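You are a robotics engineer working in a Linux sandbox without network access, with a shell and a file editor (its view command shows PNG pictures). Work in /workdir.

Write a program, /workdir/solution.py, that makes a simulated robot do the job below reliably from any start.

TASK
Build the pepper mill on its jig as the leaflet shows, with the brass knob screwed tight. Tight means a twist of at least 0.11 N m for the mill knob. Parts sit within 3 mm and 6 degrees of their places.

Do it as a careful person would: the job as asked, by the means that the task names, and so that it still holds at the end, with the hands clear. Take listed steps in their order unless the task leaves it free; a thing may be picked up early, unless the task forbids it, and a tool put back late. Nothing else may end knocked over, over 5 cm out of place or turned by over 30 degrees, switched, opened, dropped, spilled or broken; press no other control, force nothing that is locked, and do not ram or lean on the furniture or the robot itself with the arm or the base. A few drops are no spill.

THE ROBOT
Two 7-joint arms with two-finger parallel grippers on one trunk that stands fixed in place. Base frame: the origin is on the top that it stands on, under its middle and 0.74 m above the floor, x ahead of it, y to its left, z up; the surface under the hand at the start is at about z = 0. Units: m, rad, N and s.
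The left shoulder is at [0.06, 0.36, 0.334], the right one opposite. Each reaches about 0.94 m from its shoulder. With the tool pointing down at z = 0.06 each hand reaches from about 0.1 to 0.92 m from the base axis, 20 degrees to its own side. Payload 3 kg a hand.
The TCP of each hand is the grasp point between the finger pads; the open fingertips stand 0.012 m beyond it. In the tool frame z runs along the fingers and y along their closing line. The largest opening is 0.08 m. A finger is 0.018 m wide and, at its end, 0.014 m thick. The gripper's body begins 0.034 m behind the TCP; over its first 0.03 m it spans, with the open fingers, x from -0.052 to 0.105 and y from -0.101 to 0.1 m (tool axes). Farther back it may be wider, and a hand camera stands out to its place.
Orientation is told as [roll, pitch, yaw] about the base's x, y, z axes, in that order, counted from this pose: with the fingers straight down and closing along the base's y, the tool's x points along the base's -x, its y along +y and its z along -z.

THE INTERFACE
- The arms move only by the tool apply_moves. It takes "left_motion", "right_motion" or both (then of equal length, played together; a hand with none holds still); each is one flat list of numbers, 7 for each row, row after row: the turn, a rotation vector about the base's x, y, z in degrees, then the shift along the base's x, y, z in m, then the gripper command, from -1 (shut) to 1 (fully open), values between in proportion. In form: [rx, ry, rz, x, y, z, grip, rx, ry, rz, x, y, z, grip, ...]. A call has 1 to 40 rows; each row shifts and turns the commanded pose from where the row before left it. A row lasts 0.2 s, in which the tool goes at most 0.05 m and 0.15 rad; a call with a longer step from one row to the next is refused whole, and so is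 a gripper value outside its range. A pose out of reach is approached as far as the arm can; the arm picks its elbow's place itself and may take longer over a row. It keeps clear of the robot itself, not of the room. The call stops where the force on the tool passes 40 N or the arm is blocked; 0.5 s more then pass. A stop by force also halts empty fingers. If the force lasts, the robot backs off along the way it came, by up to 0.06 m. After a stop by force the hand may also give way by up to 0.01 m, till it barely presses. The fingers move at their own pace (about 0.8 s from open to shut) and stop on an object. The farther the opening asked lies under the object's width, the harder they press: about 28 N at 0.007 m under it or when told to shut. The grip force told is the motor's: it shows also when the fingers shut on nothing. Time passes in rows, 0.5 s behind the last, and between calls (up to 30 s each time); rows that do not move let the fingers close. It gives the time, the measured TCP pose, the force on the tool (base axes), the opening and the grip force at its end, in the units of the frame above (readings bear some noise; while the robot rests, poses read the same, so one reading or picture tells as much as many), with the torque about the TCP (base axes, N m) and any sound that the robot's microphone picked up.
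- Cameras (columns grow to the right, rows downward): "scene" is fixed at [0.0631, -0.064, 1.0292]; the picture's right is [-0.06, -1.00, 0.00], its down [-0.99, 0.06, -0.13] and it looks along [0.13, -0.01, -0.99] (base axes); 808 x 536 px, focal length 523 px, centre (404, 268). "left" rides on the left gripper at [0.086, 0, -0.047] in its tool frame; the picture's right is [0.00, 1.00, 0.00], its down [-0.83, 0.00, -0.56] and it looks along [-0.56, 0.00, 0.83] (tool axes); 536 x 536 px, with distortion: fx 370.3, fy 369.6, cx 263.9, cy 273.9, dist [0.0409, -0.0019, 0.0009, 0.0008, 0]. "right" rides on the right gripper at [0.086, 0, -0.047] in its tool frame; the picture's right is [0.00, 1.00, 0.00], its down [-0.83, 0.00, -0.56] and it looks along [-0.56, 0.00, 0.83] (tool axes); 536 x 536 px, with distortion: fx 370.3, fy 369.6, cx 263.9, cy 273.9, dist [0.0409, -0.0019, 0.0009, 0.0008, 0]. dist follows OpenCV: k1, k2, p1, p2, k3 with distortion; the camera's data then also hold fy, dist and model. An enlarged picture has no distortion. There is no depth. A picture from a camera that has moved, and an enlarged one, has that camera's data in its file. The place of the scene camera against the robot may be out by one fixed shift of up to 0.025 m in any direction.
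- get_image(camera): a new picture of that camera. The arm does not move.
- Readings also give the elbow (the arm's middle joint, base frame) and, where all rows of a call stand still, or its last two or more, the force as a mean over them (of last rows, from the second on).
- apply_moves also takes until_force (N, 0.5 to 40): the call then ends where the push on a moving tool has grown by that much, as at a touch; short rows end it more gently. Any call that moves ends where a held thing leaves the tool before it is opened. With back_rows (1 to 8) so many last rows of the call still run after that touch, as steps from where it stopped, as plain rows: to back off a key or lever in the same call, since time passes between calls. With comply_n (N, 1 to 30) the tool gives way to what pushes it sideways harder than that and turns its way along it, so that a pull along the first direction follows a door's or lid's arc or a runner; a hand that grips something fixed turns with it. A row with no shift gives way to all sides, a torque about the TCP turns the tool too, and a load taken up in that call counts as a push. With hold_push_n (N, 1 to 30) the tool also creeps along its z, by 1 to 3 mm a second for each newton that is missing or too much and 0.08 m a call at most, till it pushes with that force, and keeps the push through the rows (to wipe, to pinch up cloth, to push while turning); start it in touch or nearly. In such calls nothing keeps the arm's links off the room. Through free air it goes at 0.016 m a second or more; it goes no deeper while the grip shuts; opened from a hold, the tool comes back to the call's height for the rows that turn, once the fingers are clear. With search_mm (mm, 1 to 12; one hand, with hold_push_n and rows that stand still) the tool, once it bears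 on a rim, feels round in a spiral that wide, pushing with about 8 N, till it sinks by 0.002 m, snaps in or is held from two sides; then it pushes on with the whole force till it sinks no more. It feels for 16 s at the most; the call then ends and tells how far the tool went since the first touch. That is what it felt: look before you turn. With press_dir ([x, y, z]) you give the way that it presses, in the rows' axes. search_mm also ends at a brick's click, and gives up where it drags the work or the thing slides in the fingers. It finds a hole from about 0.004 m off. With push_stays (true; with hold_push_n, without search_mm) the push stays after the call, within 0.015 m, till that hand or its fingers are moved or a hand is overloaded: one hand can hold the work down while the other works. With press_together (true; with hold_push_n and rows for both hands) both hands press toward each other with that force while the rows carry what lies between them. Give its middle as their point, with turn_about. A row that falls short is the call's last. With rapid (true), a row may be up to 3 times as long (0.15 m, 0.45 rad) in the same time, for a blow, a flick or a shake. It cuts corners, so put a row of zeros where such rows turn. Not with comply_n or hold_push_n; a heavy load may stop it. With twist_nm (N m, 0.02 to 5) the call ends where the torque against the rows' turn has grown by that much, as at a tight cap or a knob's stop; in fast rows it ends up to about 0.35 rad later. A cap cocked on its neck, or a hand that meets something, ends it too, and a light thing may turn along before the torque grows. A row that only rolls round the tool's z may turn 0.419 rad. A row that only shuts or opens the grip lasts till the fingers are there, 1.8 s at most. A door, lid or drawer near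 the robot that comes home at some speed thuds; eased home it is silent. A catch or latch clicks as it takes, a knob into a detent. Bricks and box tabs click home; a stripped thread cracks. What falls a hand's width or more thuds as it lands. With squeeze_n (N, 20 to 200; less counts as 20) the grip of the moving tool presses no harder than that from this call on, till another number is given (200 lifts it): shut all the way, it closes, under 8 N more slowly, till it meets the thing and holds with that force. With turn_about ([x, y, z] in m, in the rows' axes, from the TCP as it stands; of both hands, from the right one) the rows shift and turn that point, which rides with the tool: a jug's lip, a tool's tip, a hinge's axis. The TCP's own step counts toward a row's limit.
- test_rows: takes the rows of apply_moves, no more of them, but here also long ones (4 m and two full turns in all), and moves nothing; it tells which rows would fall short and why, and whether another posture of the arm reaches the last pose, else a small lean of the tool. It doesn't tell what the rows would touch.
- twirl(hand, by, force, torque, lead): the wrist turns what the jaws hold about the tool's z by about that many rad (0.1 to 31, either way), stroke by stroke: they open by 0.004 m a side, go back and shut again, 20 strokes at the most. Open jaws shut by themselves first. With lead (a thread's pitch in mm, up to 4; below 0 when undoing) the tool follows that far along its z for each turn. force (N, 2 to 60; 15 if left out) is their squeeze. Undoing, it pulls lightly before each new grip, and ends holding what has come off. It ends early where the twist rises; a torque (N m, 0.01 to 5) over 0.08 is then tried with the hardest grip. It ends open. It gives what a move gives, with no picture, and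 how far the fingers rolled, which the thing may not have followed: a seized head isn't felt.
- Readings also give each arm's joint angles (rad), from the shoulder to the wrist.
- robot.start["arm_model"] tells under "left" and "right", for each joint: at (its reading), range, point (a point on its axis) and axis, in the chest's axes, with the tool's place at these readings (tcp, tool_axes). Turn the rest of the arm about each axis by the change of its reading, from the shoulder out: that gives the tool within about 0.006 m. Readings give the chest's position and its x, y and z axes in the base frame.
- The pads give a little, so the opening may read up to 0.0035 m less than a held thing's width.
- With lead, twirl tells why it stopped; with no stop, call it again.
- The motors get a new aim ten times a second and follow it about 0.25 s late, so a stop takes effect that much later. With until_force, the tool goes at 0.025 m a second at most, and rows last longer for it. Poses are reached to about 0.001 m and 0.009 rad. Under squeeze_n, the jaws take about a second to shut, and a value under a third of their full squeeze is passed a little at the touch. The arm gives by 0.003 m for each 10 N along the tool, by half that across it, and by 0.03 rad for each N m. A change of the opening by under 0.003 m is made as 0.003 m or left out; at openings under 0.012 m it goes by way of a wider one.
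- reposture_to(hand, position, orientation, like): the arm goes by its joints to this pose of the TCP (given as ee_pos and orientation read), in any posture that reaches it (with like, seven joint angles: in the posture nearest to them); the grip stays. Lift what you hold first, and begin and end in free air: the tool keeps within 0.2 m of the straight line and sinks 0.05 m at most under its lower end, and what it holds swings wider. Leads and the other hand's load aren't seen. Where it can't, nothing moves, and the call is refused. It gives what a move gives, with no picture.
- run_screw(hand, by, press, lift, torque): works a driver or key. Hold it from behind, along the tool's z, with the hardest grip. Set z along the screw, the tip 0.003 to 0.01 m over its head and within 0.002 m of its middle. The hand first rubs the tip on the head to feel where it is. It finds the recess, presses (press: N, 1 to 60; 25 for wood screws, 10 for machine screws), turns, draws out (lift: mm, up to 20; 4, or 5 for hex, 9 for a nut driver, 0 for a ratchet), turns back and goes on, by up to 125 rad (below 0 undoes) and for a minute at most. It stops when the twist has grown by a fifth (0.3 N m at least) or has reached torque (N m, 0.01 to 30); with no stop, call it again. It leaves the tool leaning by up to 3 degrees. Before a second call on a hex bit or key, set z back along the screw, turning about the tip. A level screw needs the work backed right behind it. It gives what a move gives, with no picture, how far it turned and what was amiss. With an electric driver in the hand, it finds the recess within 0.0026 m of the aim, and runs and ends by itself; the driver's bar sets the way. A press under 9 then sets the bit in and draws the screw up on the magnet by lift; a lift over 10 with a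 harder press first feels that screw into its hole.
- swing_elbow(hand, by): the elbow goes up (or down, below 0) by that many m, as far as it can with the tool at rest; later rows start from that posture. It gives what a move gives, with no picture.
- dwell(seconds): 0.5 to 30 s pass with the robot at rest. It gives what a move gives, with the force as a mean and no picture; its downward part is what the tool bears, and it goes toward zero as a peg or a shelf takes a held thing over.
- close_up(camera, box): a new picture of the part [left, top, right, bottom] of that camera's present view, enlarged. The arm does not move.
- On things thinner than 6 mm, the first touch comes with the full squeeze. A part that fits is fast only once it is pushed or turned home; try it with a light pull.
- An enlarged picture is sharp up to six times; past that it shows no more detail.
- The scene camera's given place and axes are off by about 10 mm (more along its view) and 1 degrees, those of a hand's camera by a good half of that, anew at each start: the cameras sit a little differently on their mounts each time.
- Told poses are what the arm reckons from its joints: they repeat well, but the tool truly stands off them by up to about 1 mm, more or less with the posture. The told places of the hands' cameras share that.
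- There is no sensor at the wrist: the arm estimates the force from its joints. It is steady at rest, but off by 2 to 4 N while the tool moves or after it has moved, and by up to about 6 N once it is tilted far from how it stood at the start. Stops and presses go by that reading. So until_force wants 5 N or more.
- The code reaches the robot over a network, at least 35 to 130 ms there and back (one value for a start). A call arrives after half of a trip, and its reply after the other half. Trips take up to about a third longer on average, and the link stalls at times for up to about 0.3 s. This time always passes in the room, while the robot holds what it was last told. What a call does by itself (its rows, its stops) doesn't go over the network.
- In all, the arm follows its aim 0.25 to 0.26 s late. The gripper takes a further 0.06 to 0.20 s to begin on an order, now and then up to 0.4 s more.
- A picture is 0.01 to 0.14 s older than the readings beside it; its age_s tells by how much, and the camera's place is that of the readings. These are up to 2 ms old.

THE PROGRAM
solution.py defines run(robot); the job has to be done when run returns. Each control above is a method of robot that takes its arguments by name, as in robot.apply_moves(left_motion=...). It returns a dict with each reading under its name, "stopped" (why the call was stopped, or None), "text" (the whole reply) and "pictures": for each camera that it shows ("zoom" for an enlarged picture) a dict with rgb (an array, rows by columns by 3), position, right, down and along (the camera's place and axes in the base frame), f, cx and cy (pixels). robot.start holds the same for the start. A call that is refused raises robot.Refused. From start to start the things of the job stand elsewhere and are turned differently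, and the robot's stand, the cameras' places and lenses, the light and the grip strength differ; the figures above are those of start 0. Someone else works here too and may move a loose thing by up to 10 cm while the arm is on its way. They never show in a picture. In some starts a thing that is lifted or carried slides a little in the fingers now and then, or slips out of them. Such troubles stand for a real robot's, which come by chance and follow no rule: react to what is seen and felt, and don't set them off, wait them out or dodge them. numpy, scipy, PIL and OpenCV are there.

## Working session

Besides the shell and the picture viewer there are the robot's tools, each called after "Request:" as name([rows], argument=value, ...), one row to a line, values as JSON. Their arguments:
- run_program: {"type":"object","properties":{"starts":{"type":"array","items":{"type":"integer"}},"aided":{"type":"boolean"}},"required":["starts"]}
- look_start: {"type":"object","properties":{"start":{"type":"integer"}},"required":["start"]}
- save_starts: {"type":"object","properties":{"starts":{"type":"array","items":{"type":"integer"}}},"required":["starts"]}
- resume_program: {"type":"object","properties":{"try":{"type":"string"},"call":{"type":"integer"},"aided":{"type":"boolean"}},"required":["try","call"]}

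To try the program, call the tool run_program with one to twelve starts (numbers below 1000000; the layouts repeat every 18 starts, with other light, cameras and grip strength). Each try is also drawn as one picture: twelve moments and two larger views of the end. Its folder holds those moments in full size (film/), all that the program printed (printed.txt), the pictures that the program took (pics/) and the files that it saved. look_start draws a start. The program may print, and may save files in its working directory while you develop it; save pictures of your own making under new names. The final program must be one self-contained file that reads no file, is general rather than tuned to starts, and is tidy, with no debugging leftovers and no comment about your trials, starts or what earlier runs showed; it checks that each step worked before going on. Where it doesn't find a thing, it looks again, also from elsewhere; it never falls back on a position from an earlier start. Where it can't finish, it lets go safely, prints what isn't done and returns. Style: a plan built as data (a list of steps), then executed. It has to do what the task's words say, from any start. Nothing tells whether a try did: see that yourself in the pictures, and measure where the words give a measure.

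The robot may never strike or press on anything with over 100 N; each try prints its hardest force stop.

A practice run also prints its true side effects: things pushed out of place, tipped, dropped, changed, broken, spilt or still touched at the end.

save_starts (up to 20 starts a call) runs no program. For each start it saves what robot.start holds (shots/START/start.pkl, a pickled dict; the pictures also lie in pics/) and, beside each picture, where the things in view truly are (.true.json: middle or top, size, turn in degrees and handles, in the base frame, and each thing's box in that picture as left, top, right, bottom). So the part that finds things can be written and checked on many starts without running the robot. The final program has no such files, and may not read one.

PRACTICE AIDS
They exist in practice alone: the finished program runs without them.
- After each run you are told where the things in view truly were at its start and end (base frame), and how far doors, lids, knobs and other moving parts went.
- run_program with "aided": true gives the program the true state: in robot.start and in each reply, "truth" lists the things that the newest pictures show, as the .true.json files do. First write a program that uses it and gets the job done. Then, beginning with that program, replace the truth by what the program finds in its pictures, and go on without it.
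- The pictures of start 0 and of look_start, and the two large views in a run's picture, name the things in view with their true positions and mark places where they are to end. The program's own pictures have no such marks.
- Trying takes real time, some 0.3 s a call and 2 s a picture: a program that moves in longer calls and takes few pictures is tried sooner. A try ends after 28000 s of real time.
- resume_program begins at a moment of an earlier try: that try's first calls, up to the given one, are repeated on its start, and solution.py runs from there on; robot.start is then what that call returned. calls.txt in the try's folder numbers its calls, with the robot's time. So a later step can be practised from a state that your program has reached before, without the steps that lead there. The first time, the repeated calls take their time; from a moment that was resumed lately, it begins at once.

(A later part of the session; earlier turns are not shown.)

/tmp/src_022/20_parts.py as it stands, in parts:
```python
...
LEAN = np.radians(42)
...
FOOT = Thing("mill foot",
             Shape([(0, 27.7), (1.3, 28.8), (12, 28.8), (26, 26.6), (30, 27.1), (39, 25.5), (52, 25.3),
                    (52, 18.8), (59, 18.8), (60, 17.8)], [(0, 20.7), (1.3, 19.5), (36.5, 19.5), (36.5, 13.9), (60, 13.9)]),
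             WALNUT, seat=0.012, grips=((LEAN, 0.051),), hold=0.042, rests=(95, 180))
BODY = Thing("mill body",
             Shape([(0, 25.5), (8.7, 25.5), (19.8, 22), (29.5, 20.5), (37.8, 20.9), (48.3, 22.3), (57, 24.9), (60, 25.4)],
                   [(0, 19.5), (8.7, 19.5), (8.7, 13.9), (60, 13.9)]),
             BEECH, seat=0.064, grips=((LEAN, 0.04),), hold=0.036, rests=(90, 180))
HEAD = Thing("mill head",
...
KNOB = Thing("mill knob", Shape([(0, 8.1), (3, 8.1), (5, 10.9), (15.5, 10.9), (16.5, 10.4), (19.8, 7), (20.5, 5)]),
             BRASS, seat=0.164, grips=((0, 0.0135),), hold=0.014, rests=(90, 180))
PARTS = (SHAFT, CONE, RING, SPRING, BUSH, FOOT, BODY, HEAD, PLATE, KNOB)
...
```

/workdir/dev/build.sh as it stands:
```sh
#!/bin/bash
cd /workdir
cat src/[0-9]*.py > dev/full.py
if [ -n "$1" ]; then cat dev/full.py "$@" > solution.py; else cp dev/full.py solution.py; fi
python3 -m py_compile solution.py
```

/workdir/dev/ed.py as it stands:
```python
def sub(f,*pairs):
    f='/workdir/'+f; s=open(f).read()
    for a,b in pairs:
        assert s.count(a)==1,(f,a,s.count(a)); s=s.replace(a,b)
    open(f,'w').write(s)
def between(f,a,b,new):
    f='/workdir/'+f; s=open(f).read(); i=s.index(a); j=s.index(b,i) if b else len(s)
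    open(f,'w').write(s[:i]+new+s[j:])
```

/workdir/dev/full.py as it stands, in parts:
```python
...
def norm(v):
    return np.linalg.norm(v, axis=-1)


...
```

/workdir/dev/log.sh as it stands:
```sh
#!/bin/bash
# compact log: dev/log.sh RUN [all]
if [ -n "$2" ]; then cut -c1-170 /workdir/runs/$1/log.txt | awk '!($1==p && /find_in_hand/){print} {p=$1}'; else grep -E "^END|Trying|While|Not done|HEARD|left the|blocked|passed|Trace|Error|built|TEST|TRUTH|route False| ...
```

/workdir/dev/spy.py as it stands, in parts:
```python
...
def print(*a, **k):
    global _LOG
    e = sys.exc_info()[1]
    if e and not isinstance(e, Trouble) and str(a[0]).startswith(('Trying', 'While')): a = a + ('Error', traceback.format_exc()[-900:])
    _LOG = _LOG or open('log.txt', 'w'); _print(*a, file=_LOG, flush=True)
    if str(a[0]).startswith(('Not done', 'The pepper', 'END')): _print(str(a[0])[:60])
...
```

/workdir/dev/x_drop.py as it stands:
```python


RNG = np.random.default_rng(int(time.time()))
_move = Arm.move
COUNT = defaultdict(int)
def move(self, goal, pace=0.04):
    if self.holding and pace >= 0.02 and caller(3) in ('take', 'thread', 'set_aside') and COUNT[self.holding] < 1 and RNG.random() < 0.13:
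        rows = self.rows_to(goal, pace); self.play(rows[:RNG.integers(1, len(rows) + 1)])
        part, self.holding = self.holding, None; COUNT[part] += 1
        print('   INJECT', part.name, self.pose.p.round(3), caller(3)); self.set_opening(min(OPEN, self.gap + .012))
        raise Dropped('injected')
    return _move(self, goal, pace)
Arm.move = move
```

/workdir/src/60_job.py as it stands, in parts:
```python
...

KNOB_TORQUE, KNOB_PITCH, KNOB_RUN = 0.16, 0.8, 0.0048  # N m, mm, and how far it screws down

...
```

```bash
cd /workdir && cat > /tmp/e.py <<'EOF'
import sys; sys.path.insert(0,'dev')
from ed import *
sub('src/20_parts.py',
('''grips=((LEAN, 0.04),)''','''grips=((LEAN, 0.052),)'''),
('''(39, 25.5), (52, 25.3),
                    (52, 18.8), (59, 18.8), (60, 17.8)], [(0, 20.7),''','''(39, 25.5), (52, 25.3),
                    (52, 18.8), (59, 18.8), (60, 17.8)],
                   [(0, 20.7),'''),
('''(37.8, 20.9), (48.3, 22.3), (57, 24.9), (60, 25.4)],''','''(37.8, 20.9), (48.3, 22.3), (57, 24.9),
                    (60, 25.4)],'''))
EOF
python3 /tmp/e.py; dev/build.sh; python3 - <<'EOF'
import glob,re,numpy as np,collections
np.set_printoptions(precision=1,suppress=True,linewidth=200)
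D=collections.defaultdict(list)
for f in glob.glob('/workdir/runs/02[125]*/log.txt'):
    best={}; 
    for l in open(f):
        m=re.match(r'\s+(v\d+)_find_in_hand (.*) sup ([\d.]+) d \[(.*?)\] err \[(.*?)\] tilt (\d+)/(\d+)',l)
        if m:
            k=m[1]; r=(float(m[3]),m[2],np.array(m[4].split(),float),np.array(m[5].split(),float),int(m[7]))
            if k not in best or r[0]>best[k][0]+.08: best[k]=r
    for r in best.values(): D[r[1]].append((r[0],np.linalg.norm(r[2][:2]),r[2][2],np.linalg.norm(r[3][:2]),r[4]))
for k,a in D.items():
    a=np.array(a); print(f'{k:14}',len(a),'sup',np.percentile(a[:,0]*100,[0,50]),'dxy',np.percentile(a[:,1],[50,100]),'dz',np.percentile(a[:,2],[0,10,50,100]),'err',np.percentile(a[:,3],[50,100]),'tilt',np.percentile(a[:,4],[50,100]))
EOF
for s in $(seq 125 136); do grep -c "touch" runs/025_start$s/log.txt; done | xargs; grep -h "inspect mill knob" runs/025*/log.txt | xargs -L2 | head -30
```

```text
mill shaft     38 sup [68. 83.] dxy [0.7 1.6] dz [-11.9  -1.   -0.5   1. ] err [1.  2.1] tilt [0. 1.]
grinding cone  37 sup [46. 53.] dxy [0.5 1.1] dz [-1.  -0.1  0.7  1.5] err [0.6 1.8] tilt [ 0. 10.]
grinding ring  36 sup [53.  83.5] dxy [0.6 4.8] dz [-4.4 -0.8  0.5  2.1] err [0.8 1.8] tilt [0. 3.]
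spring         36 sup [68. 75.] dxy [0.5 1.2] dz [-1.  -1.  -0.3  1. ] err [0.8 1.9] tilt [0. 1.]
guide bush     36 sup [68. 81.] dxy [0.6 1.4] dz [-0.7 -0.6  0.   0.7] err [0.8 1.6] tilt [0. 1.]
mill foot      37 sup [58. 73.] dxy [0.6 1. ] dz [-4.9  0.5  1.   1.9] err [0.8 2.3] tilt [0. 1.]
mill body      36 sup [67. 82.] dxy [0.9 1.7] dz [0.1 3.5 4.3 7. ] err [0.5 1.7] tilt [3. 9.]
mill head      35 sup [69. 80.] dxy [0.5 1.1] dz [-12.    0.2   0.7   2. ] err [0.8 1.9] tilt [0. 1.]
drive plate    34 sup [70.  77.5] dxy [0.6 1.4] dz [-3.8 -0.6  0.   0.9] err [0.8 1.5] tilt [0. 1.]
mill knob      34 sup [51.  63.5] dxy [0.5 1.3] dz [-1.  -1.  -0.2  1. ] err [0.9 1.7] tilt [0. 1.]
4 3 3 1 0 1 1 4 2 2 3 4
v0456_inspect mill knob sup 0.52 d [ 1.5 -2.1 0. ] err [ 0.5 -2.5 -2.3] tilt 0/0 v0458_inspect mill knob sup 0.56 d [3.2 0.8 0. ] err [ 2.2 0.5 -2.3] tilt 0/0
inspect mill knob [0.9 0.2 5.8] v0461_inspect mill knob sup 0.53 d [ 1.3 -2.1 0. ] err [ 0.3 -2.5 -2.3] tilt 0/0
v0463_inspect mill knob sup 0.57 d [3.4 0.8 0. ] err [ 2.4 0.4 -2.3] tilt 0/0 inspect mill knob [0.8 0.2 6. ]
v0476_inspect mill knob sup 0.68 d [ 0. -0.5 0. ] err [ 0. -0.9 -0.7] tilt 0/0 v0478_inspect mill knob sup 0.64 d [0.4 0.4 0. ] err [ 0.4 0. -0.7] tilt 0/0
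inspect mill knob [-0.2 0.2 1. ] v0502_inspect mill knob sup 0.53 d [ 1.1 -1.1 0. ] err [ 1.8 0. -2.3] tilt 0/0
v0504_inspect mill knob sup 0.55 d [0. 2. 0.] err [ 0.7 3.1 -2.3] tilt 0/0 inspect mill knob [-0.9 -0.2 5.7]
v0507_inspect mill knob sup 0.55 d [ 1.4 -0.9 0. ] err [ 2.1 0.2 -2.3] tilt 0/0 v0509_inspect mill knob sup 0.55 d [0.3 1.9 0. ] err [ 0.9 3. -2.3] tilt 0/0
inspect mill knob [-0.5 -0.1 5.5] v0521_inspect mill knob sup 0.68 d [0.1 0.7 0. ] err [-0.2 0.8 -0.7] tilt 0/0
v0523_inspect mill knob sup 0.72 d [0.4 1.2 0. ] err [ 0.1 1.3 -0.7] tilt 0/0 inspect mill knob [0.2 0.9 0.3]
v0432_inspect mill knob sup 0.58 d [ 0.5 -1.3 0. ] err [ 0.1 -1.4 -2.3] tilt 0/0 v0434_inspect mill knob sup 0.50 d [1.4 1.4 0. ] err [ 1.1 1.4 -2.3] tilt 0/0
inspect mill knob [-0.3 0.6 5.2] v0437_inspect mill knob sup 0.57 d [ 0.7 -1.7 0. ] err [ 0.4 -1.7 -2.3] tilt 0/0
v0439_inspect mill knob sup 0.52 d [1.3 1.3 0. ] err [ 0.9 1.2 -2.3] tilt 0/0 inspect mill knob [-0.2 0.4 5.2]
v0452_inspect mill knob sup 0.67 d [ 0. -0.2 0. ] err [-0.4 -0.3 -0.7] tilt 0/0 v0454_inspect mill knob sup 0.61 d [0.2 0. 0. ] err [-0.1 -0. -0.7] tilt 0/0
inspect mill knob [-0. -0.1 0.3] v0398_inspect mill knob sup 0.52 d [ 1.1 -2.1 0. ] err [ 0.3 -1.7 -2.3] tilt 0/0
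v0400_inspect mill knob sup 0.48 d [3.8 0.7 0. ] err [ 3. 1. -2.3] tilt 0/0 inspect mill knob [0.8 0.1 6.1]
v0404_inspect mill knob sup 0.52 d [ 1.3 -1.8 0. ] err [ 0.5 -1.4 -2.3] tilt 0/0 v0406_inspect mill knob sup 0.49 d [3.4 0.4 0. ] err [ 2.6 0.8 -2.3] tilt 0/0
inspect mill knob [ 1. -0. 5.3] v0419_inspect mill knob sup 0.68 d [-0. 0.2 0. ] err [ 0.2 0.5 -0.7] tilt 0/0
v0421_inspect mill knob sup 0.69 d [1. 0.9 0. ] err [ 1.2 1.2 -0.7] tilt 0/0 inspect mill knob [-0. 0.7 1.1]
v0371_inspect mill knob sup 0.54 d [ 2.6 -0.7 0. ] err [ 2.2 -0.8 -2.3] tilt 0/0 v0373_inspect mill knob sup 0.53 d [1.1 2.3 0. ] err [ 0.7 2.1 -2.3] tilt 0/0
inspect mill knob [0.4 0.1 5.7] v0376_inspect mill knob sup 0.54 d [ 2.4 -0.6 0. ] err [ 2. -0.8 -2.3] tilt 0/0
v0378_inspect mill knob sup 0.53 d [1.1 2.2 0. ] err [ 0.7 2.1 -2.3] tilt 0/0 inspect mill knob [0.4 0.2 5.5]
v0390_inspect mill knob sup 0.64 d [ 0.3 -0.1 0. ] err [-0.1 -0.3 -0.7] tilt 0/0 v0392_inspect mill knob sup 0.65 d [0. 0.2 0. ] err [-0.4 0. -0.7] tilt 0/0
inspect mill knob [-0. -0. 0.4] v0416_inspect mill knob sup 0.52 d [ 1.8 -0.8 0. ] err [ 2.2 -1.4 -2.3] tilt 0/0
v0418_inspect mill knob sup 0.57 d [0.5 2.2 0. ] err [ 0.9 1.7 -2.3] tilt 0/0 inspect mill knob [-0.3 0. 5.7]
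v0421_inspect mill knob sup 0.52 d [ 1.6 -0.7 0. ] err [ 2. -1.2 -2.3] tilt 0/0 v0423_inspect mill knob sup 0.55 d [1. 2.2 0. ] err [ 1.4 1.7 -2.3] tilt 0/0
inspect mill knob [-0. 0.1 5.3] v0434_inspect mill knob sup 0.69 d [ 0.1 -0.4 0. ] err [ 0.6 -0.9 -0.7] tilt 0/0
v0436_inspect mill knob sup 0.70 d [0.3 0.4 0. ] err [ 0.7 -0.1 -0.7] tilt 0/0 inspect mill knob [-0.1 -0.2 0.7]
v0434_inspect mill knob sup 0.61 d [ 0.5 -1.9 0. ] err [ 0.1 -1.2 -2.3] tilt 0/0 v0436_inspect mill knob sup 0.59 d [1.6 0.8 0. ] err [ 1.3 1.5 -2.3] tilt 0/0
inspect mill knob [-0.2 0. 5.4] v0439_inspect mill knob sup 0.63 d [ 0.6 -1.7 0. ] err [ 0.3 -1. -2.3] tilt 0/0
```

```bash
cd /workdir && cat > /tmp/e.py <<'EOF'
import sys; sys.path.insert(0,'dev')
from ed import *
sub('src/20_parts.py',('''BRASS, seat=0.164, grips''','''BRASS, seat=0.1645, grips'''))
sub('src/60_job.py',('''0.16, 0.8, 0.0048  #''','''0.16, 0.8, 0.005  #'''))
EOF
python3 /tmp/e.py; rm -rf /tmp/src_027; cp -r src /tmp/src_027; dev/build.sh dev/spy.py dev/x_drop.py; df -h /workdir | tail -1
```

```text
/dev/vda        252G   11G   71G  14% /
```

Request:
run_program(starts=[137,138,139,140,141,142,143,144,145,146,147,148], aided=true)

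```text
start 137: the program ran to its end; ended at 1344 s after 621 calls; force stops 0; side effects: none; picture: runs/027_start137/film.png
truly, at the start (base frame, m): mill shaft middle [0.42, 0.31, 0.086], turned -90.0 degrees; grinding cone middle [0.339, 0.134, 0.009], turned -171.0 degrees; grinding ring middle [0.437, -0.127, 0.009], turned -130.0 degrees; spring middle [0.244, 0.267, 0.007], turned -140.0 degrees; guide bush middle [0.126, -0.141, 0.005], turned -132.0 degrees; mill foot middle [0.464, -0.334, 0.03], turned 30.0 degrees; mill body middle [0.491, 0.277, 0.03], turned 131.0 degrees; mill head middle [0.285, -0.14, 0.019], turned 143.0 degrees; drive plate middle [0.417, 0.163, 0.004], turned -159.0 degrees; mill knob middle [0.451, -0.02, 0.01], turned -27.0 degrees; mill leaflet middle [0.623, -0.014, 0.133], turned -89.0 degrees
truly, at the end (base frame, m): mill shaft middle [0.34, 0.02, 0.096], turned 177.0 degrees; mill foot middle [0.34, 0.02, 0.042], turned 32.0 degrees; mill body middle [0.34, 0.02, 0.094], turned 130.0 degrees; mill head middle [0.34, 0.02, 0.136], turned 124.0 degrees; drive plate middle [0.34, 0.02, 0.16], turned 179.0 degrees; mill knob middle [0.34, 0.02, 0.175], turned -2.0 degrees
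The pepper mill is built, and its knob is tight.
END t=1344 calls 621

start 138: the program ran to its end; ended at 1415 s after 666 calls; force stops 0; side effects: none; picture: runs/027_start138/film.png
truly, at the start (base frame, m): mill shaft middle [0.37, 0.36, 0.086], turned -90.0 degrees; grinding cone middle [0.304, 0.363, 0.009], turned -150.0 degrees; grinding ring middle [0.137, 0.076, 0.009], turned 98.0 degrees; spring middle [0.557, 0.329, 0.007], turned -93.0 degrees; guide bush middle [0.42, 0.17, 0.005], turned 138.0 degrees; mill foot middle [0.247, -0.256, 0.03], turned 130.0 degrees; mill body middle [0.263, 0.206, 0.03], turned -36.0 degrees; mill head middle [0.425, -0.009, 0.019], turned -81.0 degrees; drive plate middle [0.161, 0.159, 0.004], turned 86.0 degrees; mill knob middle [0.07, -0.145, 0.01], turned 43.0 degrees; mill leaflet middle [0.571, 0.077, 0.133], turned -90.0 degrees
truly, at the end (base frame, m): mill shaft middle [0.29, 0.07, 0.096], turned -90.0 degrees; grinding cone middle [0.29, 0.07, 0.039], turned -180.0 degrees; spring middle [0.29, 0.07, 0.055], turned 139.0 degrees; mill foot middle [0.291, 0.07, 0.042], turned 129.0 degrees; mill body middle [0.291, 0.07, 0.094], turned -49.0 degrees; mill head middle [0.29, 0.07, 0.136], turned -50.0 degrees; drive plate middle [0.291, 0.07, 0.16], turned 90.0 degrees; mill knob middle [0.29, 0.07, 0.175], turned -162.0 degrees
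The pepper mill is built, and its knob is tight.
END t=1415 calls 666

start 139: the program ran to its end; ended at 1337 s after 589 calls; force stops 0; side effects: none; picture: runs/027_start139/film.png
truly, at the start (base frame, m): mill shaft middle [0.42, 0.41, 0.086], turned -90.0 degrees; grinding cone middle [0.444, 0.065, 0.009], turned -173.0 degrees; grinding ring middle [0.396, -0.007, 0.009], turned 176.0 degrees; spring middle [0.266, 0.243, 0.007], turned 64.0 degrees; guide bush middle [0.13, -0.213, 0.005], turned -159.0 degrees; mill foot middle [0.188, 0.126, 0.03], turned 162.0 degrees; mill body middle [0.39, 0.26, 0.03], turned -44.0 degrees; mill head middle [0.51, -0.209, 0.019], turned -172.0 degrees; drive plate middle [0.307, 0.27, 0.004], turned 5.0 degrees; mill knob middle [0.25, 0.049, 0.01], turned 164.0 degrees; mill leaflet middle [0.607, 0.21, 0.133], turned -97.0 degrees
truly, at the end (base frame, m): mill shaft middle [0.34, 0.12, 0.096], turned 178.0 degrees; mill foot middle [0.339, 0.12, 0.042], turned 162.0 degrees; mill body middle [0.339, 0.12, 0.094], turned -44.0 degrees; mill head middle [0.339, 0.12, 0.136], turned -173.0 degrees; drive plate middle [0.339, 0.121, 0.16], turned -1.0 degrees; mill knob middle [0.339, 0.12, 0.175], turned -64.0 degrees
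The pepper mill is built, and its knob is tight.
END t=1337 calls 589

start 140: the program ran to its end; ended at 1260 s after 571 calls; force stops 0; side effects: none; picture: runs/027_start140/film.png
truly, at the start (base frame, m): mill shaft middle [0.42, 0.36, 0.086], turned -90.0 degrees; grinding cone middle [0.179, 0.12, 0.009], turned 159.0 degrees; grinding ring middle [0.362, -0.064, 0.009], turned -131.0 degrees; spring middle [0.241, 0.099, 0.007], turned 16.0 degrees; guide bush middle [0.289, -0.107, 0.005], turned -1.0 degrees; mill foot middle [0.223, 0.034, 0.03], turned -148.0 degrees; mill body middle [0.286, 0.293, 0.03], turned -75.0 degrees; mill head middle [0.183, -0.328, 0.019], turned 150.0 degrees; drive plate middle [0.264, 0.403, 0.004], turned -45.0 degrees; mill knob middle [0.123, -0.114, 0.01], turned -8.0 degrees; mill leaflet middle [0.596, -0.049, 0.133], turned -83.0 degrees
truly, at the end (base frame, m): mill shaft middle [0.34, 0.07, 0.096], turned 178.0 degrees; mill foot middle [0.34, 0.07, 0.042], turned 146.0 degrees; mill body middle [0.339, 0.07, 0.094], turned -75.0 degrees; mill head middle [0.34, 0.07, 0.136], turned 170.0 degrees; drive plate middle [0.34, 0.069, 0.16], turned -92.0 degrees; mill knob middle [0.34, 0.07, 0.175], turned 54.0 degrees
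The pepper mill is built, and its knob is tight.
END t=1260 calls 571

start 141: the program ran to its end; ended at 1139 s after 514 calls; force stops 0; side effects: none; picture: runs/027_start141/film.png
truly, at the start (base frame, m): mill shaft middle [0.42, 0.31, 0.086], turned -90.0 degrees; grinding cone middle [0.296, 0.282, 0.009], turned -168.0 degrees; grinding ring middle [0.436, -0.302, 0.009], turned -142.0 degrees; spring middle [0.357, 0.261, 0.007], turned 80.0 degrees; guide bush middle [0.168, -0.05, 0.005], turned 86.0 degrees; mill foot middle [0.449, -0.078, 0.03], turned 91.0 degrees; mill body middle [0.227, 0.148, 0.03], turned 129.0 degrees; mill head middle [0.291, -0.288, 0.019], turned -19.0 degrees; drive plate middle [0.453, 0.158, 0.004], turned 134.0 degrees; mill knob middle [0.367, -0.127, 0.01], turned -166.0 degrees; mill leaflet middle [0.625, 0.062, 0.133], turned -91.0 degrees
truly, at the end (base frame, m): mill shaft middle [0.34, 0.019, 0.096], turned 178.0 degrees; spring middle [0.34, 0.02, 0.055], turned 83.0 degrees; mill foot middle [0.34, 0.02, 0.042], turned 90.0 degrees; mill body middle [0.34, 0.019, 0.094], turned 129.0 degrees; mill head middle [0.34, 0.019, 0.136], turned -4.0 degrees; drive plate middle [0.34, 0.019, 0.16], turned 89.0 degrees; mill knob middle [0.34, 0.019, 0.175], turned -167.0 degrees
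The pepper mill is built, and its knob is tight.
END t=1139 calls 514

start 142: the program ran to its end; ended at 1314 s after 702 calls; force stops 1, the hardest at 40 N; side effects: none; picture: runs/027_start142/film.png
truly, at the start (base frame, m): mill shaft middle [0.42, 0.21, 0.086], turned -90.0 degrees; grinding cone middle [0.16, -0.009, 0.009], turned -143.0 degrees; grinding ring middle [0.249, -0.237, 0.009], turned -89.0 degrees; spring middle [0.25, -0.069, 0.007], turned 132.0 degrees; guide bush middle [0.252, 0.045, 0.005], turned -82.0 degrees; mill foot middle [0.184, -0.098, 0.03], turned 67.0 degrees; mill body middle [0.334, 0.082, 0.03], turned 131.0 degrees; mill head middle [0.083, -0.141, 0.019], turned -87.0 degrees; drive plate middle [0.547, 0.226, 0.004], turned -169.0 degrees; mill knob middle [0.431, -0.375, 0.01], turned 142.0 degrees; mill leaflet middle [0.545, -0.061, 0.133], turned -78.0 degrees
truly, at the end (base frame, m): mill shaft middle [0.34, -0.08, 0.096], turned -90.0 degrees; mill foot middle [0.34, -0.081, 0.042], turned 72.0 degrees; mill body middle [0.34, -0.08, 0.094], turned 131.0 degrees; mill head middle [0.34, -0.08, 0.136], turned -95.0 degrees; drive plate middle [0.34, -0.08, 0.16], turned -180.0 degrees; mill knob middle [0.444, -0.108, 0.011], turned 42.0 degrees
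Not done: fit the mill knob; screw the knob tight; take the 
END t=1314 calls 702

start 143: the program ran to its end; ended at 1764 s after 932 calls; force stops 1, the hardest at 40 N; side effects: none; picture: runs/027_start143/film.png
truly, at the start (base frame, m): mill shaft middle [0.37, 0.26, 0.086], turned -90.0 degrees; grinding cone middle [0.101, 0.247, 0.009], turned 59.0 degrees; grinding ring middle [0.265, -0.404, 0.009], turned -52.0 degrees; spring middle [0.13, 0.148, 0.007], turned 103.0 degrees; guide bush middle [0.43, -0.015, 0.005], turned 51.0 degrees; mill foot middle [0.273, -0.19, 0.03], turned -95.0 degrees; mill body middle [0.382, 0.129, 0.03], turned -66.0 degrees; mill head middle [0.154, -0.103, 0.019], turned 94.0 degrees; drive plate middle [0.299, 0.119, 0.004], turned -47.0 degrees; mill knob middle [0.271, -0.293, 0.01], turned 25.0 degrees; mill leaflet middle [0.579, -0.03, 0.133], turned -90.0 degrees
truly, at the end (base frame, m): mill shaft middle [0.29, -0.03, 0.096], turned -1.0 degrees; grinding cone middle [0.29, -0.03, 0.039], turned 89.0 degrees; grinding ring middle [0.282, -0.273, 0.018], turned 14.0 degrees; spring middle [0.13, 0.148, 0.007], turned 103.0 degrees; guide bush middle [0.43, -0.015, 0.005], turned 51.0 degrees; mill foot middle [0.273, -0.19, 0.03], turned -95.0 degrees; mill body middle [0.384, 0.128, 0.03], turned -66.0 degrees; mill head middle [0.154, -0.103, 0.019], turned 94.0 degrees; drive plate middle [0.299, 0.119, 0.004], turned -47.0 degrees; mill knob middle [0.27, -0.295, 0.01], turned 25.0 degrees
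Not done: fit the grinding ring; fit the spring; fit the gui
END t=1764 calls 932

start 144: the program ran to its end; ended at 1652 s after 812 calls; force stops 0; side effects: none; picture: runs/027_start144/film.png
truly, at the start (base frame, m): mill shaft middle [0.42, 0.21, 0.086], turned -90.0 degrees; grinding cone middle [0.274, 0.248, 0.009], turned 67.0 degrees; grinding ring middle [0.474, -0.092, 0.009], turned 122.0 degrees; spring middle [0.44, 0.052, 0.007], turned -28.0 degrees; guide bush middle [0.125, -0.146, 0.005], turned -6.0 degrees; mill foot middle [0.323, -0.219, 0.03], turned -60.0 degrees; mill body middle [0.285, 0.087, 0.03], turned -150.0 degrees; mill head middle [0.181, -0.268, 0.019], turned 142.0 degrees; drive plate middle [0.095, 0.186, 0.004], turned 54.0 degrees; mill knob middle [0.482, -0.321, 0.01], turned 93.0 degrees; mill leaflet middle [0.624, -0.16, 0.133], turned -88.0 degrees
truly, at the end (base frame, m): mill shaft middle [0.341, -0.08, 0.096], turned 88.0 degrees; spring middle [0.34, -0.08, 0.055], turned -60.0 degrees; mill foot middle [0.34, -0.08, 0.042], turned -60.0 degrees; mill body middle [0.341, -0.08, 0.094], turned 142.0 degrees; mill head middle [0.341, -0.08, 0.136], turned 141.0 degrees; drive plate middle [0.341, -0.08, 0.16], turned 89.0 degrees; mill knob middle [0.341, -0.08, 0.175], turned 96.0 degrees
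The pepper mill is built, and its knob is tight.
END t=1652 calls 812

start 145: the program ran to its end; ended at 1632 s after 751 calls; force stops 0; side effects: none; picture: runs/027_start145/film.png
truly, at the start (base frame, m): mill shaft middle [0.42, 0.31, 0.086], turned -90.0 degrees; grinding cone middle [0.174, 0.243, 0.009], turned -100.0 degrees; grinding ring middle [0.171, -0.21, 0.009], turned 39.0 degrees; spring middle [0.332, 0.281, 0.007], turned 86.0 degrees; guide bush middle [0.403, -0.228, 0.005], turned -43.0 degrees; mill foot middle [0.165, -0.027, 0.03], turned -49.0 degrees; mill body middle [0.258, 0.164, 0.03], turned 67.0 degrees; mill head middle [0.26, -0.164, 0.019], turned 177.0 degrees; drive plate middle [0.351, 0.122, 0.004], turned -30.0 degrees; mill knob middle [0.34, -0.333, 0.01], turned -83.0 degrees; mill leaflet middle [0.597, 0.09, 0.133], turned -88.0 degrees
truly, at the end (base frame, m): mill shaft middle [0.34, 0.02, 0.096], turned -1.0 degrees; mill foot middle [0.339, 0.02, 0.042], turned -49.0 degrees; mill body middle [0.339, 0.02, 0.094], turned 11.0 degrees; mill head middle [0.34, 0.02, 0.136], turned 177.0 degrees; drive plate middle [0.34, 0.02, 0.16], turned -91.0 degrees; mill knob middle [0.34, 0.02, 0.175], turned 5.0 degrees
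The pepper mill is built, and its knob is tight.
END t=1632 calls 751

start 146: the program ran to its end; ended at 1294 s after 621 calls; force stops 0; side effects: none; picture: runs/027_start146/film.png
truly, at the start (base frame, m): mill shaft middle [0.42, 0.16, 0.086], turned -90.0 degrees; grinding cone middle [0.217, 0.141, 0.009], turned 97.0 degrees; grinding ring middle [0.288, -0.332, 0.009], turned 149.0 degrees; guide bush middle [0.267, -0.272, 0.005], turned -159.0 degrees; mill foot middle [0.24, -0.537, 0.03], turned 10.0 degrees; mill body middle [0.244, -0.002, 0.03], turned 47.0 degrees; mill head middle [0.435, -0.207, 0.019], turned 155.0 degrees; drive plate middle [0.592, 0.174, 0.004], turned -168.0 degrees; mill knob middle [0.37, -0.308, 0.01], turned 42.0 degrees; mill leaflet middle [0.596, -0.08, 0.133], turned -90.0 degrees
truly, at the end (base frame, m): mill foot middle [0.341, -0.13, 0.042], turned 9.0 degrees; mill body middle [0.341, -0.13, 0.094], turned 46.0 degrees; mill head middle [0.341, -0.13, 0.136], turned 154.0 degrees; drive plate middle [0.341, -0.13, 0.16], turned 180.0 degrees; mill knob middle [0.34, -0.13, 0.175], turned 43.0 degrees
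The pepper mill is built, and its knob is tight.
END t=1294 calls 621

start 147: the program ran to its end; ended at 1571 s after 749 calls; force stops 0; side effects: none; picture: runs/027_start147/film.png
truly, at the start (base frame, m): mill shaft middle [0.42, 0.26, 0.086], turned -90.0 degrees; grinding ring middle [0.387, -0.309, 0.009], turned 156.0 degrees; guide bush middle [0.237, -0.354, 0.005], turned -39.0 degrees; mill foot middle [0.419, 0.098, 0.03], turned -70.0 degrees; mill body middle [0.497, 0.326, 0.03], turned -142.0 degrees; mill head middle [0.13, -0.038, 0.019], turned -19.0 degrees; mill knob middle [0.425, -0.104, 0.01], turned -166.0 degrees; mill leaflet middle [0.621, -0.053, 0.133], turned -89.0 degrees
truly, at the end (base frame, m): mill foot middle [0.34, -0.03, 0.042], turned -6.0 degrees; mill body middle [0.34, -0.029, 0.094], turned -144.0 degrees; mill head middle [0.34, -0.029, 0.136], turned -12.0 degrees; drive plate middle [0.339, -0.03, 0.16], turned -92.0 degrees; mill knob middle [0.34, -0.03, 0.175], turned -162.0 degrees
The pepper mill is built, and its knob is tight.
END t=1570 calls 749

start 148: the program ran to its end; ended at 1172 s after 544 calls; force stops 0; side effects: none; picture: runs/027_start148/film.png
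truly, at the start (base frame, m): mill shaft middle [0.42, 0.26, 0.086], turned -90.0 degrees; grinding cone middle [0.433, 0.351, 0.009], turned -144.0 degrees; grinding ring middle [0.266, 0.043, 0.009], turned 34.0 degrees; spring middle [0.407, -0.117, 0.007], turned -15.0 degrees; guide bush middle [0.34, -0.2, 0.005], turned -23.0 degrees; mill foot middle [0.18, -0.007, 0.03], turned 90.0 degrees; mill body middle [0.441, 0.154, 0.03], turned -53.0 degrees; mill head middle [0.501, -0.313, 0.019], turned 127.0 degrees; drive plate middle [0.484, 0.289, 0.004], turned 0.0 degrees; mill knob middle [0.287, -0.378, 0.01], turned 67.0 degrees; mill leaflet middle [0.615, -0.041, 0.133], turned -87.0 degrees
truly, at the end (base frame, m): mill foot middle [0.34, -0.03, 0.042], turned 88.0 degrees; mill body middle [0.34, -0.029, 0.094], turned -52.0 degrees; mill head middle [0.34, -0.03, 0.136], turned 162.0 degrees; drive plate middle [0.341, -0.03, 0.16], turned -2.0 degrees; mill knob middle [0.34, -0.03, 0.175], turned 73.0 degrees
The pepper mill is built, and its knob is tight.
END t=1172 calls 544
```

```bash
cd /workdir && dev/build.sh; for s in $(seq 137 148); do echo "-- $s"; dev/log.sh 027_start$s | grep -v "^END\|^The pepper\|HEARD\|: injected" | uniq | cut -c1-130 | head -32; done
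```

```text
-- 137
   INJECT mill shaft [ 0.34  -0.035  0.217] thread
   [92] TRUTH mill shaft [0.34, -0.034, 0.092] tilt 0 yaw -180.0
   INJECT mill head [ 0.351 -0.046  0.212] thread
   [360] TRUTH mill head [0.351, -0.093, 0.019] tilt 180 yaw -144.0
  route False right cost 1.32 at [ 0.351 -0.095  0.019] lean -27->63 yaw 150->90 end [ 0.42  -0.441  0.027]
   [392] STOP stopped in row 5 (right hand): the held thing left the tool [-1.5, -1.9, 0.3] [0.4199, -0.4408, 0.0398]
Trying to fit the mill head: the mill head slipped out of the fingers.
  route False right cost 1.42 at [ 0.421 -0.485  0.019] lean -27->63 yaw 150->90 end [ 0.42  -0.301  0.027]
   [444] TRUTH mill head [0.393, -0.302, 0.027] tilt 92 yaw 3.0
  route False right cost 1.14 at [ 0.393 -0.311  0.027] lean 54->-27 yaw -89->61 end [ 0.52  -0.441  0.028]
   [476] TRUTH mill head [0.518, -0.445, 0.019] tilt 0 yaw 124.0
   INJECT mill knob [0.287 0.033 0.205] thread
   [569] TRUTH mill knob [0.33, 0.194, 0.01] tilt 0 yaw -5.0
-- 138
  route False left cost 1.48 at [0.559 0.325 0.016] lean -27->-27 yaw -90->-90 end [0.38  0.53  0.016]
   INJECT spring [0.47  0.401 0.207] set_aside
   [194] TRUTH spring [0.48, 0.34, 0.007] tilt 90 yaw -169.0
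  route False left cost 2.23 at [0.481 0.344 0.016] lean -27->54 yaw -80->-50 end [0.38  0.53  0.016]
   [234] TRUTH spring [0.374, 0.537, 0.007] tilt 180 yaw 148.0
Trying to fit the mill foot: the mill foot is no longer where it was.
   [319] TRUTH mill foot [0.309, -0.208, 0.03] tilt 0 yaw 133.0
   INJECT mill body [0.307 0.075 0.242] thread
   [386] TRUTH mill body [0.291, 0.069, 0.094] tilt 0 yaw -49.0
  route False left cost 1.96 at [ 0.069 -0.144  0.016] lean 45->45 yaw 0->0 end [0.38  0.53  0.016]
   INJECT mill knob [0.38  0.53  0.205] set_aside
   [527] TRUTH mill knob [0.326, 0.526, 0.011] tilt 90 yaw 95.0
  route False left cost 2.16 at [0.333 0.524 0.016] lean 45->-27 yaw 4->-56 end [0.46  0.49  0.017]
   [556] TRUTH mill knob [0.459, 0.492, 0.01] tilt 0 yaw -21.0
   [571] STOP stopped in row 9 (left hand): the held thing left the tool [-0.9, 1.9, 1.3] [0.3736, 0.1879, 0.204]
Trying to fit the mill knob: the mill knob slipped out of the fingers.
   [578] TRUTH mill knob [0.386, 0.252, 0.011] tilt 90 yaw 5.0
  route False right cost 4.29 at [0.387 0.254 0.015] lean -10->54 yaw -86->124 end [ 0.42  -0.29   0.018]
   [610] TRUTH mill knob [0.413, -0.285, 0.01] tilt 0 yaw -170.0
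-- 139
  route False right cost 0.46 at [0.444 0.065 0.016] lean 0->0 yaw 15->135 end [ 0.36  -0.14   0.016]
   INJECT grinding cone [0.444 0.065 0.131] take
   [117] TRUTH grinding cone [0.461, 0.062, 0.009] tilt 0 yaw -175.0
  route False right cost 1.26 at [0.461 0.061 0.016] lean -10->-10 yaw 0->150 end [ 0.36  -0.14   0.016]
   [156] TRUTH grinding cone [0.36, -0.14, 0.009] tilt 0 yaw -25.0
   INJECT mill knob [0.364 0.117 0.204] thread
   [431] TRUTH mill knob [0.381, 0.16, 0.022] tilt 180 yaw 135.0
  route False left cost 9.37 at [0.381 0.16  0.028] lean -27->-27 yaw -135->-135 end [0.36  0.58  0.016]
   [469] TRUTH mill knob [0.359, 0.579, 0.01] tilt 180 yaw 135.0
  route False left cost 2.22 at [0.358 0.579 0.016] lean -27->54 yaw -90->-0 end [0.22  0.58  0.016]
   [507] TRUTH mill knob [0.216, 0.576, 0.011] tilt 90 yaw -90.0
  route False left cost 3.85 at [0.212 0.576 0.016] lean 54->-27 yaw -180->150 end [0.36  0.58  0.016]
   [537] TRUTH mill knob [0.359, 0.581, 0.01] tilt 0 yaw -95.0
-- 140
   INJECT mill foot [0.222 0.032 0.192] take
   [231] TRUTH mill foot [0.204, 0.08, 0.027] tilt 95 yaw -65.0
  route False right cost 2.51 at [0.19  0.077 0.026] lean -10->80 yaw 8->-52 end [ 0.34  -0.11   0.047]
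   [264] TRUTH mill foot [0.341, -0.111, 0.03] tilt 0 yaw 145.0
  route False right cost 2.09 at [ 0.188 -0.328  0.021] lean 54->54 yaw 0->-30 end [ 0.42  -0.37   0.021]
   INJECT mill head [ 0.443 -0.384  0.211] set_aside
  route False right cost 1.40 at [ 0.482 -0.302  0.019] lean -27->63 yaw 90->60 end [ 0.32  -0.25   0.027]
   [398] TRUTH mill head [0.322, -0.251, 0.027] tilt 92 yaw 150.0
  route False right cost 3.64 at [ 0.319 -0.257  0.027] lean -27->54 yaw 60->90 end [ 0.44  -0.39   0.028]
   [430] TRUTH mill head [0.44, -0.385, 0.019] tilt 0 yaw 170.0
  route False left cost 0.63 at [ 0.119 -0.115  0.016] lean 33->33 yaw 15->15 end [0.38  0.53  0.016]
   [519] TRUTH mill knob [0.379, 0.531, 0.01] tilt 0 yaw -8.0
-- 141
   INJECT grinding ring [ 0.436 -0.301  0.182] take
   [147] TRUTH grinding ring [0.432, -0.291, 0.009] tilt 0 yaw -142.0
   INJECT spring [0.34  0.02  0.208] thread
   [213] TRUTH spring [0.34, 0.02, 0.055] tilt 0 yaw 80.0
   INJECT mill head [0.341 0.019 0.21 ] thread
   [393] TRUTH mill head [0.34, 0.019, 0.136] tilt 0 yaw -5.0
-- 142
   INJECT mill shaft [ 0.303 -0.044  0.216] thread
   [93] TRUTH mill shaft [0.302, -0.045, 0.092] tilt 0 yaw -90.0
   INJECT grinding ring [ 0.334 -0.16   0.206] thread
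  route False left cost 1.72 at [ 0.307 -0.267  0.016] lean -27->54 yaw -150->-150 end [0.52  0.36  0.021]
   [249] TRUTH grinding ring [0.52, 0.364, 0.019] tilt 90 yaw 120.0
  route False left cost 2.06 at [0.526 0.368 0.019] lean -27->54 yaw -150->-60 end [0.28  0.26  0.017]
   [294] TRUTH grinding ring [0.279, 0.261, 0.009] tilt 0 yaw -107.0
  route False left cost 1.25 at [ 0.252 -0.068  0.016] lean 0->0 yaw -15->-15 end [0.52  0.36  0.014]
   [364] TRUTH spring [0.519, 0.36, 0.007] tilt 0 yaw 132.0
   [388] STOP stopped in row 18 (left hand): the force on the tool passed its limit at 40 N (the readings are from after the stop)
   INJECT guide bush [0.253 0.045 0.157] take
   [434] TRUTH guide bush [0.257, 0.057, 0.005] tilt 0 yaw -81.0
   INJECT mill head [ 0.278 -0.065  0.211] thread
   [565] TRUTH mill head [0.224, -0.198, 0.019] tilt 0 yaw -95.0
Trying to fit the drive plate: something on the table has been moved.
   INJECT mill knob [ 0.432 -0.377  0.155] take
   [670] TRUTH mill knob [0.444, -0.108, 0.011] tilt 89 yaw 42.0
Trying to fit the mill knob: neither hand can get at the mill knob.
Not done: fit the mill knob; screw the knob tight; take the hands clear.
-- 143
   INJECT mill shaft [0.369 0.262 0.216] take
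   [90] TRUTH mill shaft [0.35, 0.194, 0.016] tilt 100 yaw -14.0
  route False right cost 9.00 at [0.351 0.196 0.013] lean 0->0 yaw 75->158 end [ 0.52  -0.41   0.013]
   [148] TRUTH mill shaft [0.52, -0.41, 0.005] tilt 92 yaw 68.0
  route False right cost 8.39 at [ 0.513 -0.406  0.016] lean 20->20 yaw -22->-27 end [ 0.38  -0.49   0.016]
   [191] TRUTH mill shaft [0.382, -0.491, 0.005] tilt 92 yaw 62.0
  route False right cost 0.36 at [ 0.418 -0.51   0.016] lean -20->70 yaw 153->93 end [ 0.4  -0.21  0.12]
   [237] TRUTH mill shaft [0.4, -0.218, 0.08] tilt 0 yaw 3.0
Trying to fit the mill shaft: the mill shaft is no longer where it was.
  route False left cost 2.75 at [0.104 0.243 0.016] lean 54->54 yaw -60->-60 end [0.42  0.43  0.016]
   INJECT grinding cone [0.13  0.198 0.182] take
   [498] TRUTH grinding cone [0.117, 0.196, 0.011] tilt 117 yaw -154.0
  route False right cost 10.00 at [0.117 0.196 0.015] lean -10->-10 yaw 80->56 end [ 0.52  -0.41   0.015]
   [541] TRUTH grinding cone [0.521, -0.412, 0.011] tilt 117 yaw 168.0
  route False right cost 8.35 at [ 0.522 -0.412  0.016] lean 20->20 yaw 26->29 end [ 0.4   -0.21   0.016]
   [581] TRUTH grinding cone [0.401, -0.211, 0.011] tilt 117 yaw 166.0
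  route False right cost 8.38 at [ 0.401 -0.211  0.016] lean 20->20 yaw 31->22 end [ 0.42  -0.45   0.016]
   [620] TRUTH grinding cone [0.421, -0.452, 0.011] tilt 117 yaw 151.0
  route False right cost 4.46 at [ 0.425 -0.45   0.016] lean 54->-27 yaw 29->59 end [ 0.52  -0.39   0.018]
   [659] TRUTH grinding cone [0.515, -0.395, 0.009] tilt 0 yaw 87.0
Trying to fit the grinding ring: the fingers missed the grinding ring.
   [722] TRUTH grinding ring [0.221, -0.325, 0.009] tilt 0 yaw -48.0
   [747] STOP stopped in row 18 (right hand): the force on the tool passed its limit at 40 N (the readings are from after the stop
   INJECT grinding ring [ 0.264 -0.336  0.207] take
   [761] TRUTH grinding ring [0.282, -0.273, 0.018] tilt 145 yaw 14.0
  route False right cost 3.88 at [ 0.284 -0.271  0.016] lean 54->-27 yaw -90->-120 end [ 0.42  -0.45   0.021]
Trying to fit the grinding ring: the grinding ring is no longer where it was.
  route False right cost 4.58 at [ 0.284 -0.27   0.016] lean 54->-27 yaw -90->-120 end [ 0.42  -0.45   0.021]
Trying to fit the grinding ring: the grinding ring is no longer where it was.
  route False right cost 5.28 at [ 0.284 -0.27   0.016] lean 54->-27 yaw -90->-120 end [ 0.42  -0.45   0.021]
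Trying to fit the grinding ring: the grinding ring is no longer where it was.
  route False right cost 5.98 at [ 0.284 -0.27   0.016] lean 54->-27 yaw -90->-120 end [ 0.42  -0.45   0.021]
-- 144
   INJECT mill shaft [ 0.323 -0.081  0.216] thread
   [101] TRUTH mill shaft [0.203, -0.085, 0.011] tilt 96 yaw 0.0
  route False left cost 8.92 at [ 0.202 -0.09   0.016] lean 33->33 yaw -6->-125 end [0.52  0.34  0.016]
   [146] TRUTH mill shaft [0.522, 0.342, 0.005] tilt 92 yaw -125.0
  route False left cost 0.20 at [0.545 0.373 0.015] lean -10->80 yaw -125->-95 end [0.4  0.38 0.12]
   [193] TRUTH mill shaft [0.401, 0.387, 0.08] tilt 0 yaw 85.0
  route False right cost 0.31 at [ 0.474 -0.093  0.016] lean 0->0 yaw 30->30 end [ 0.48  -0.54   0.016]
   INJECT grinding ring [ 0.474 -0.092  0.131] take
  route False right cost 0.34 at [ 0.473 -0.091  0.016] lean 10->10 yaw -15->-15 end [ 0.48  -0.54   0.016]
   [340] TRUTH grinding ring [0.481, -0.541, 0.009] tilt 0 yaw 125.0
   INJECT guide bush [ 0.198 -0.116  0.207] thread
   [440] TRUTH guide bush [0.197, -0.117, 0.005] tilt 0 yaw -13.0
   INJECT mill body [ 0.394 -0.08   0.243] thread
   [533] TRUTH mill body [0.491, -0.085, 0.03] tilt 180 yaw -15.0
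  route False left cost 1.19 at [ 0.488 -0.085  0.036] lean -27->63 yaw -30->-30 end [0.42  0.38  0.029]
   [570] TRUTH mill body [0.421, 0.381, 0.025] tilt 90 yaw 60.0
  route False left cost 1.68 at [0.415 0.385 0.028] lean -27->63 yaw -30->-30 end [0.28  0.2   0.037]
   [609] TRUTH mill body [0.278, 0.202, 0.03] tilt 0 yaw 142.0
   INJECT drive plate [0.128 0.097 0.158] take
   [699] TRUTH drive plate [0.123, 0.102, 0.004] tilt 0 yaw 49.0
   [718] STOP stopped in row 5 (right hand): the held thing left the tool [-1.4, 0.3, -2.0] [0.1238, 0.1016, 0.0409]
Trying to fit the drive plate: the drive plate slipped out of the fingers.
-- 145
   INJECT mill shaft [0.42  0.313 0.216] take
   [89] TRUTH mill shaft [0.389, 0.245, 0.016] tilt 100 yaw -23.0
  route False right cost 0.37 at [0.375 0.211 0.015] lean -10->80 yaw 70->70 end [ 0.42  -0.439  0.12 ]
   [129] TRUTH mill shaft [0.392, -0.509, 0.005] tilt 92 yaw -22.0
  route False right cost 0.56 at [ 0.377 -0.543  0.015] lean -10->80 yaw 68->68 end [ 0.36  -0.119  0.12 ]
   [171] TRUTH mill shaft [0.356, -0.131, 0.08] tilt 0 yaw -22.0
  route False right cost 1.06 at [0.174 0.244 0.016] lean -20->-20 yaw 105->105 end [ 0.48  -0.339  0.016]
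Trying to fit the grinding cone: the grinding cone is no longer where it was.
  route False right cost 1.48 at [0.174 0.244 0.016] lean -10->-10 yaw 135->135 end [ 0.48  -0.339  0.016]
   [274] TRUTH grinding cone [0.48, -0.34, 0.009] tilt 0 yaw -102.0
   INJECT spring [0.34  0.02  0.208] thread
   [372] TRUTH spring [0.341, 0.021, 0.055] tilt 0 yaw 60.0
   INJECT mill body [0.221 0.159 0.242] thread
   [517] TRUTH mill body [0.268, 0.161, 0.026] tilt 90 yaw 92.0
  route False right cost 0.49 at [0.276 0.163 0.028] lean -27->63 yaw -178->122 end [ 0.48  -0.339  0.037]
   [552] TRUTH mill body [0.481, -0.34, 0.03] tilt 0 yaw 11.0
   [656] STOP stopped in row 7 (left hand): the held thing left the tool [0.7, -0.1, -0.4] [0.3391, -0.3328, 0.0447]
Trying to fit the mill knob: the mill knob slipped out of the fingers.
   [665] TRUTH mill knob [0.375, -0.323, 0.01] tilt 180 yaw -62.0
  route False right cost 2.27 at [ 0.376 -0.321  0.016] lean -27->54 yaw 150->60 end [ 0.42  -0.439  0.016]
   INJECT mill knob [ 0.41  -0.353  0.206] set_aside
   [696] TRUTH mill knob [0.459, -0.361, 0.01] tilt 0 yaw 5.0
-- 146
   INJECT grinding ring [ 0.288 -0.333  0.182] take
   [148] TRUTH grinding ring [0.297, -0.325, 0.009] tilt 180 yaw 118.0
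  route False left cost 2.02 at [ 0.297 -0.326  0.016] lean -27->54 yaw -60->-120 end [0.52  0.31  0.021]
   [185] TRUTH grinding ring [0.526, 0.311, 0.019] tilt 90 yaw -30.0
  route False left cost 2.00 at [0.53  0.315 0.019] lean -27->54 yaw -120->-60 end [0.28  0.23  0.017]
   [223] TRUTH grinding ring [0.28, 0.233, 0.009] tilt 0 yaw -40.0
   INJECT spring [ 0.34  -0.13   0.208] thread
   [287] TRUTH spring [0.34, -0.13, 0.055] tilt 0 yaw -85.0
   INJECT mill head [ 0.339 -0.128  0.219] thread
   [475] TRUTH mill head [0.34, -0.13, 0.136] tilt 0 yaw 154.0
  route False left cost 1.19 at [0.594 0.174 0.016] lean -27->-27 yaw -75->-105 end [0.42  0.33  0.016]
   [542] TRUTH drive plate [0.42, 0.331, 0.004] tilt 0 yaw 162.0
-- 147
   INJECT mill shaft [0.341 0.026 0.216] thread
   [88] TRUTH mill shaft [0.341, 0.024, 0.092] tilt 0 yaw -89.0
   [284] STOP stopped in row 4 (left hand): the held thing left the tool [0.8, -0.1, -3.6] [0.4189, 0.0976, 0.202]
Trying to fit the mill foot: the mill foot slipped out of the fingers.
   [291] TRUTH mill foot [0.497, 0.07, 0.027] tilt 95 yaw -172.0
  route False right cost 13.16 at [0.498 0.069 0.027] lean 0->0 yaw 8->50 end [ 0.42  -0.45   0.027]
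   [325] TRUTH mill foot [0.398, -0.43, 0.027] tilt 95 yaw -128.0
  route False right cost 0.71 at [ 0.408 -0.437  0.026] lean -27->63 yaw 141->-9 end [ 0.3   -0.21   0.044]
   INJECT mill foot [ 0.386 -0.35   0.235] set_aside
   [361] TRUTH mill foot [0.277, -0.239, 0.027] tilt 95 yaw -68.0
  route False left cost 3.26 at [ 0.269 -0.244  0.033] lean 10->80 yaw 30->30 end [0.36  0.43  0.051]
   [394] TRUTH mill foot [0.357, 0.426, 0.03] tilt 0 yaw -4.0
   [443] STOP stopped in row 6 (left hand): the held thing left the tool [-1.2, 0.0, -2.5] [0.4985, 0.3257, 0.2434]
Trying to fit the mill body: the mill body slipped out of the fingers.
  route False left cost 1.08 at [0.558 0.473 0.037] lean -27->63 yaw -90->-60 end [0.4   0.41  0.029]
   [488] TRUTH mill body [0.402, 0.414, 0.025] tilt 90 yaw -150.0
  route False left cost 0.97 at [0.398 0.42  0.028] lean -27->63 yaw -60->30 end [0.28  0.25  0.037]
Trying to fit the mill body: the mill body is no longer where it was.
  route False left cost 1.15 at [0.428 0.372 0.028] lean -27->63 yaw -51->9 end [0.28  0.25  0.037]
   INJECT mill body [0.427 0.372 0.228] take
  route False left cost 1.23 at [0.42  0.379 0.037] lean -27->63 yaw -90->-30 end [0.28  0.25  0.029]
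   [570] TRUTH mill body [0.277, 0.258, 0.026] tilt 90 yaw -120.0
  route False right cost 3.78 at [0.273 0.261 0.026] lean 10->80 yaw -31->-61 end [ 0.4   -0.23   0.047]
   [601] TRUTH mill body [0.401, -0.228, 0.03] tilt 0 yaw -144.0
-- 148
Trying to fit the mill foot: the mill foot is no longer where it was.
   INJECT mill foot [ 0.197 -0.058  0.191] take
   [360] STOP stopped in row 9 (right hand): the held thing left the tool [2.0, 1.0, 0.6] [0.5006, -0.3129, 0.0591]
Trying to fit the mill head: the mill head slipped out of the fingers.
   INJECT drive plate [0.485 0.29  0.105] take
   [425] TRUTH drive plate [0.48, 0.301, 0.004] tilt 0 yaw -2.0
  route False right cost 0.90 at [ 0.286 -0.378  0.016] lean 45->45 yaw -30->-30 end [ 0.42  -0.33   0.016]
   [486] TRUTH mill knob [0.42, -0.33, 0.01] tilt 0 yaw 69.0
```

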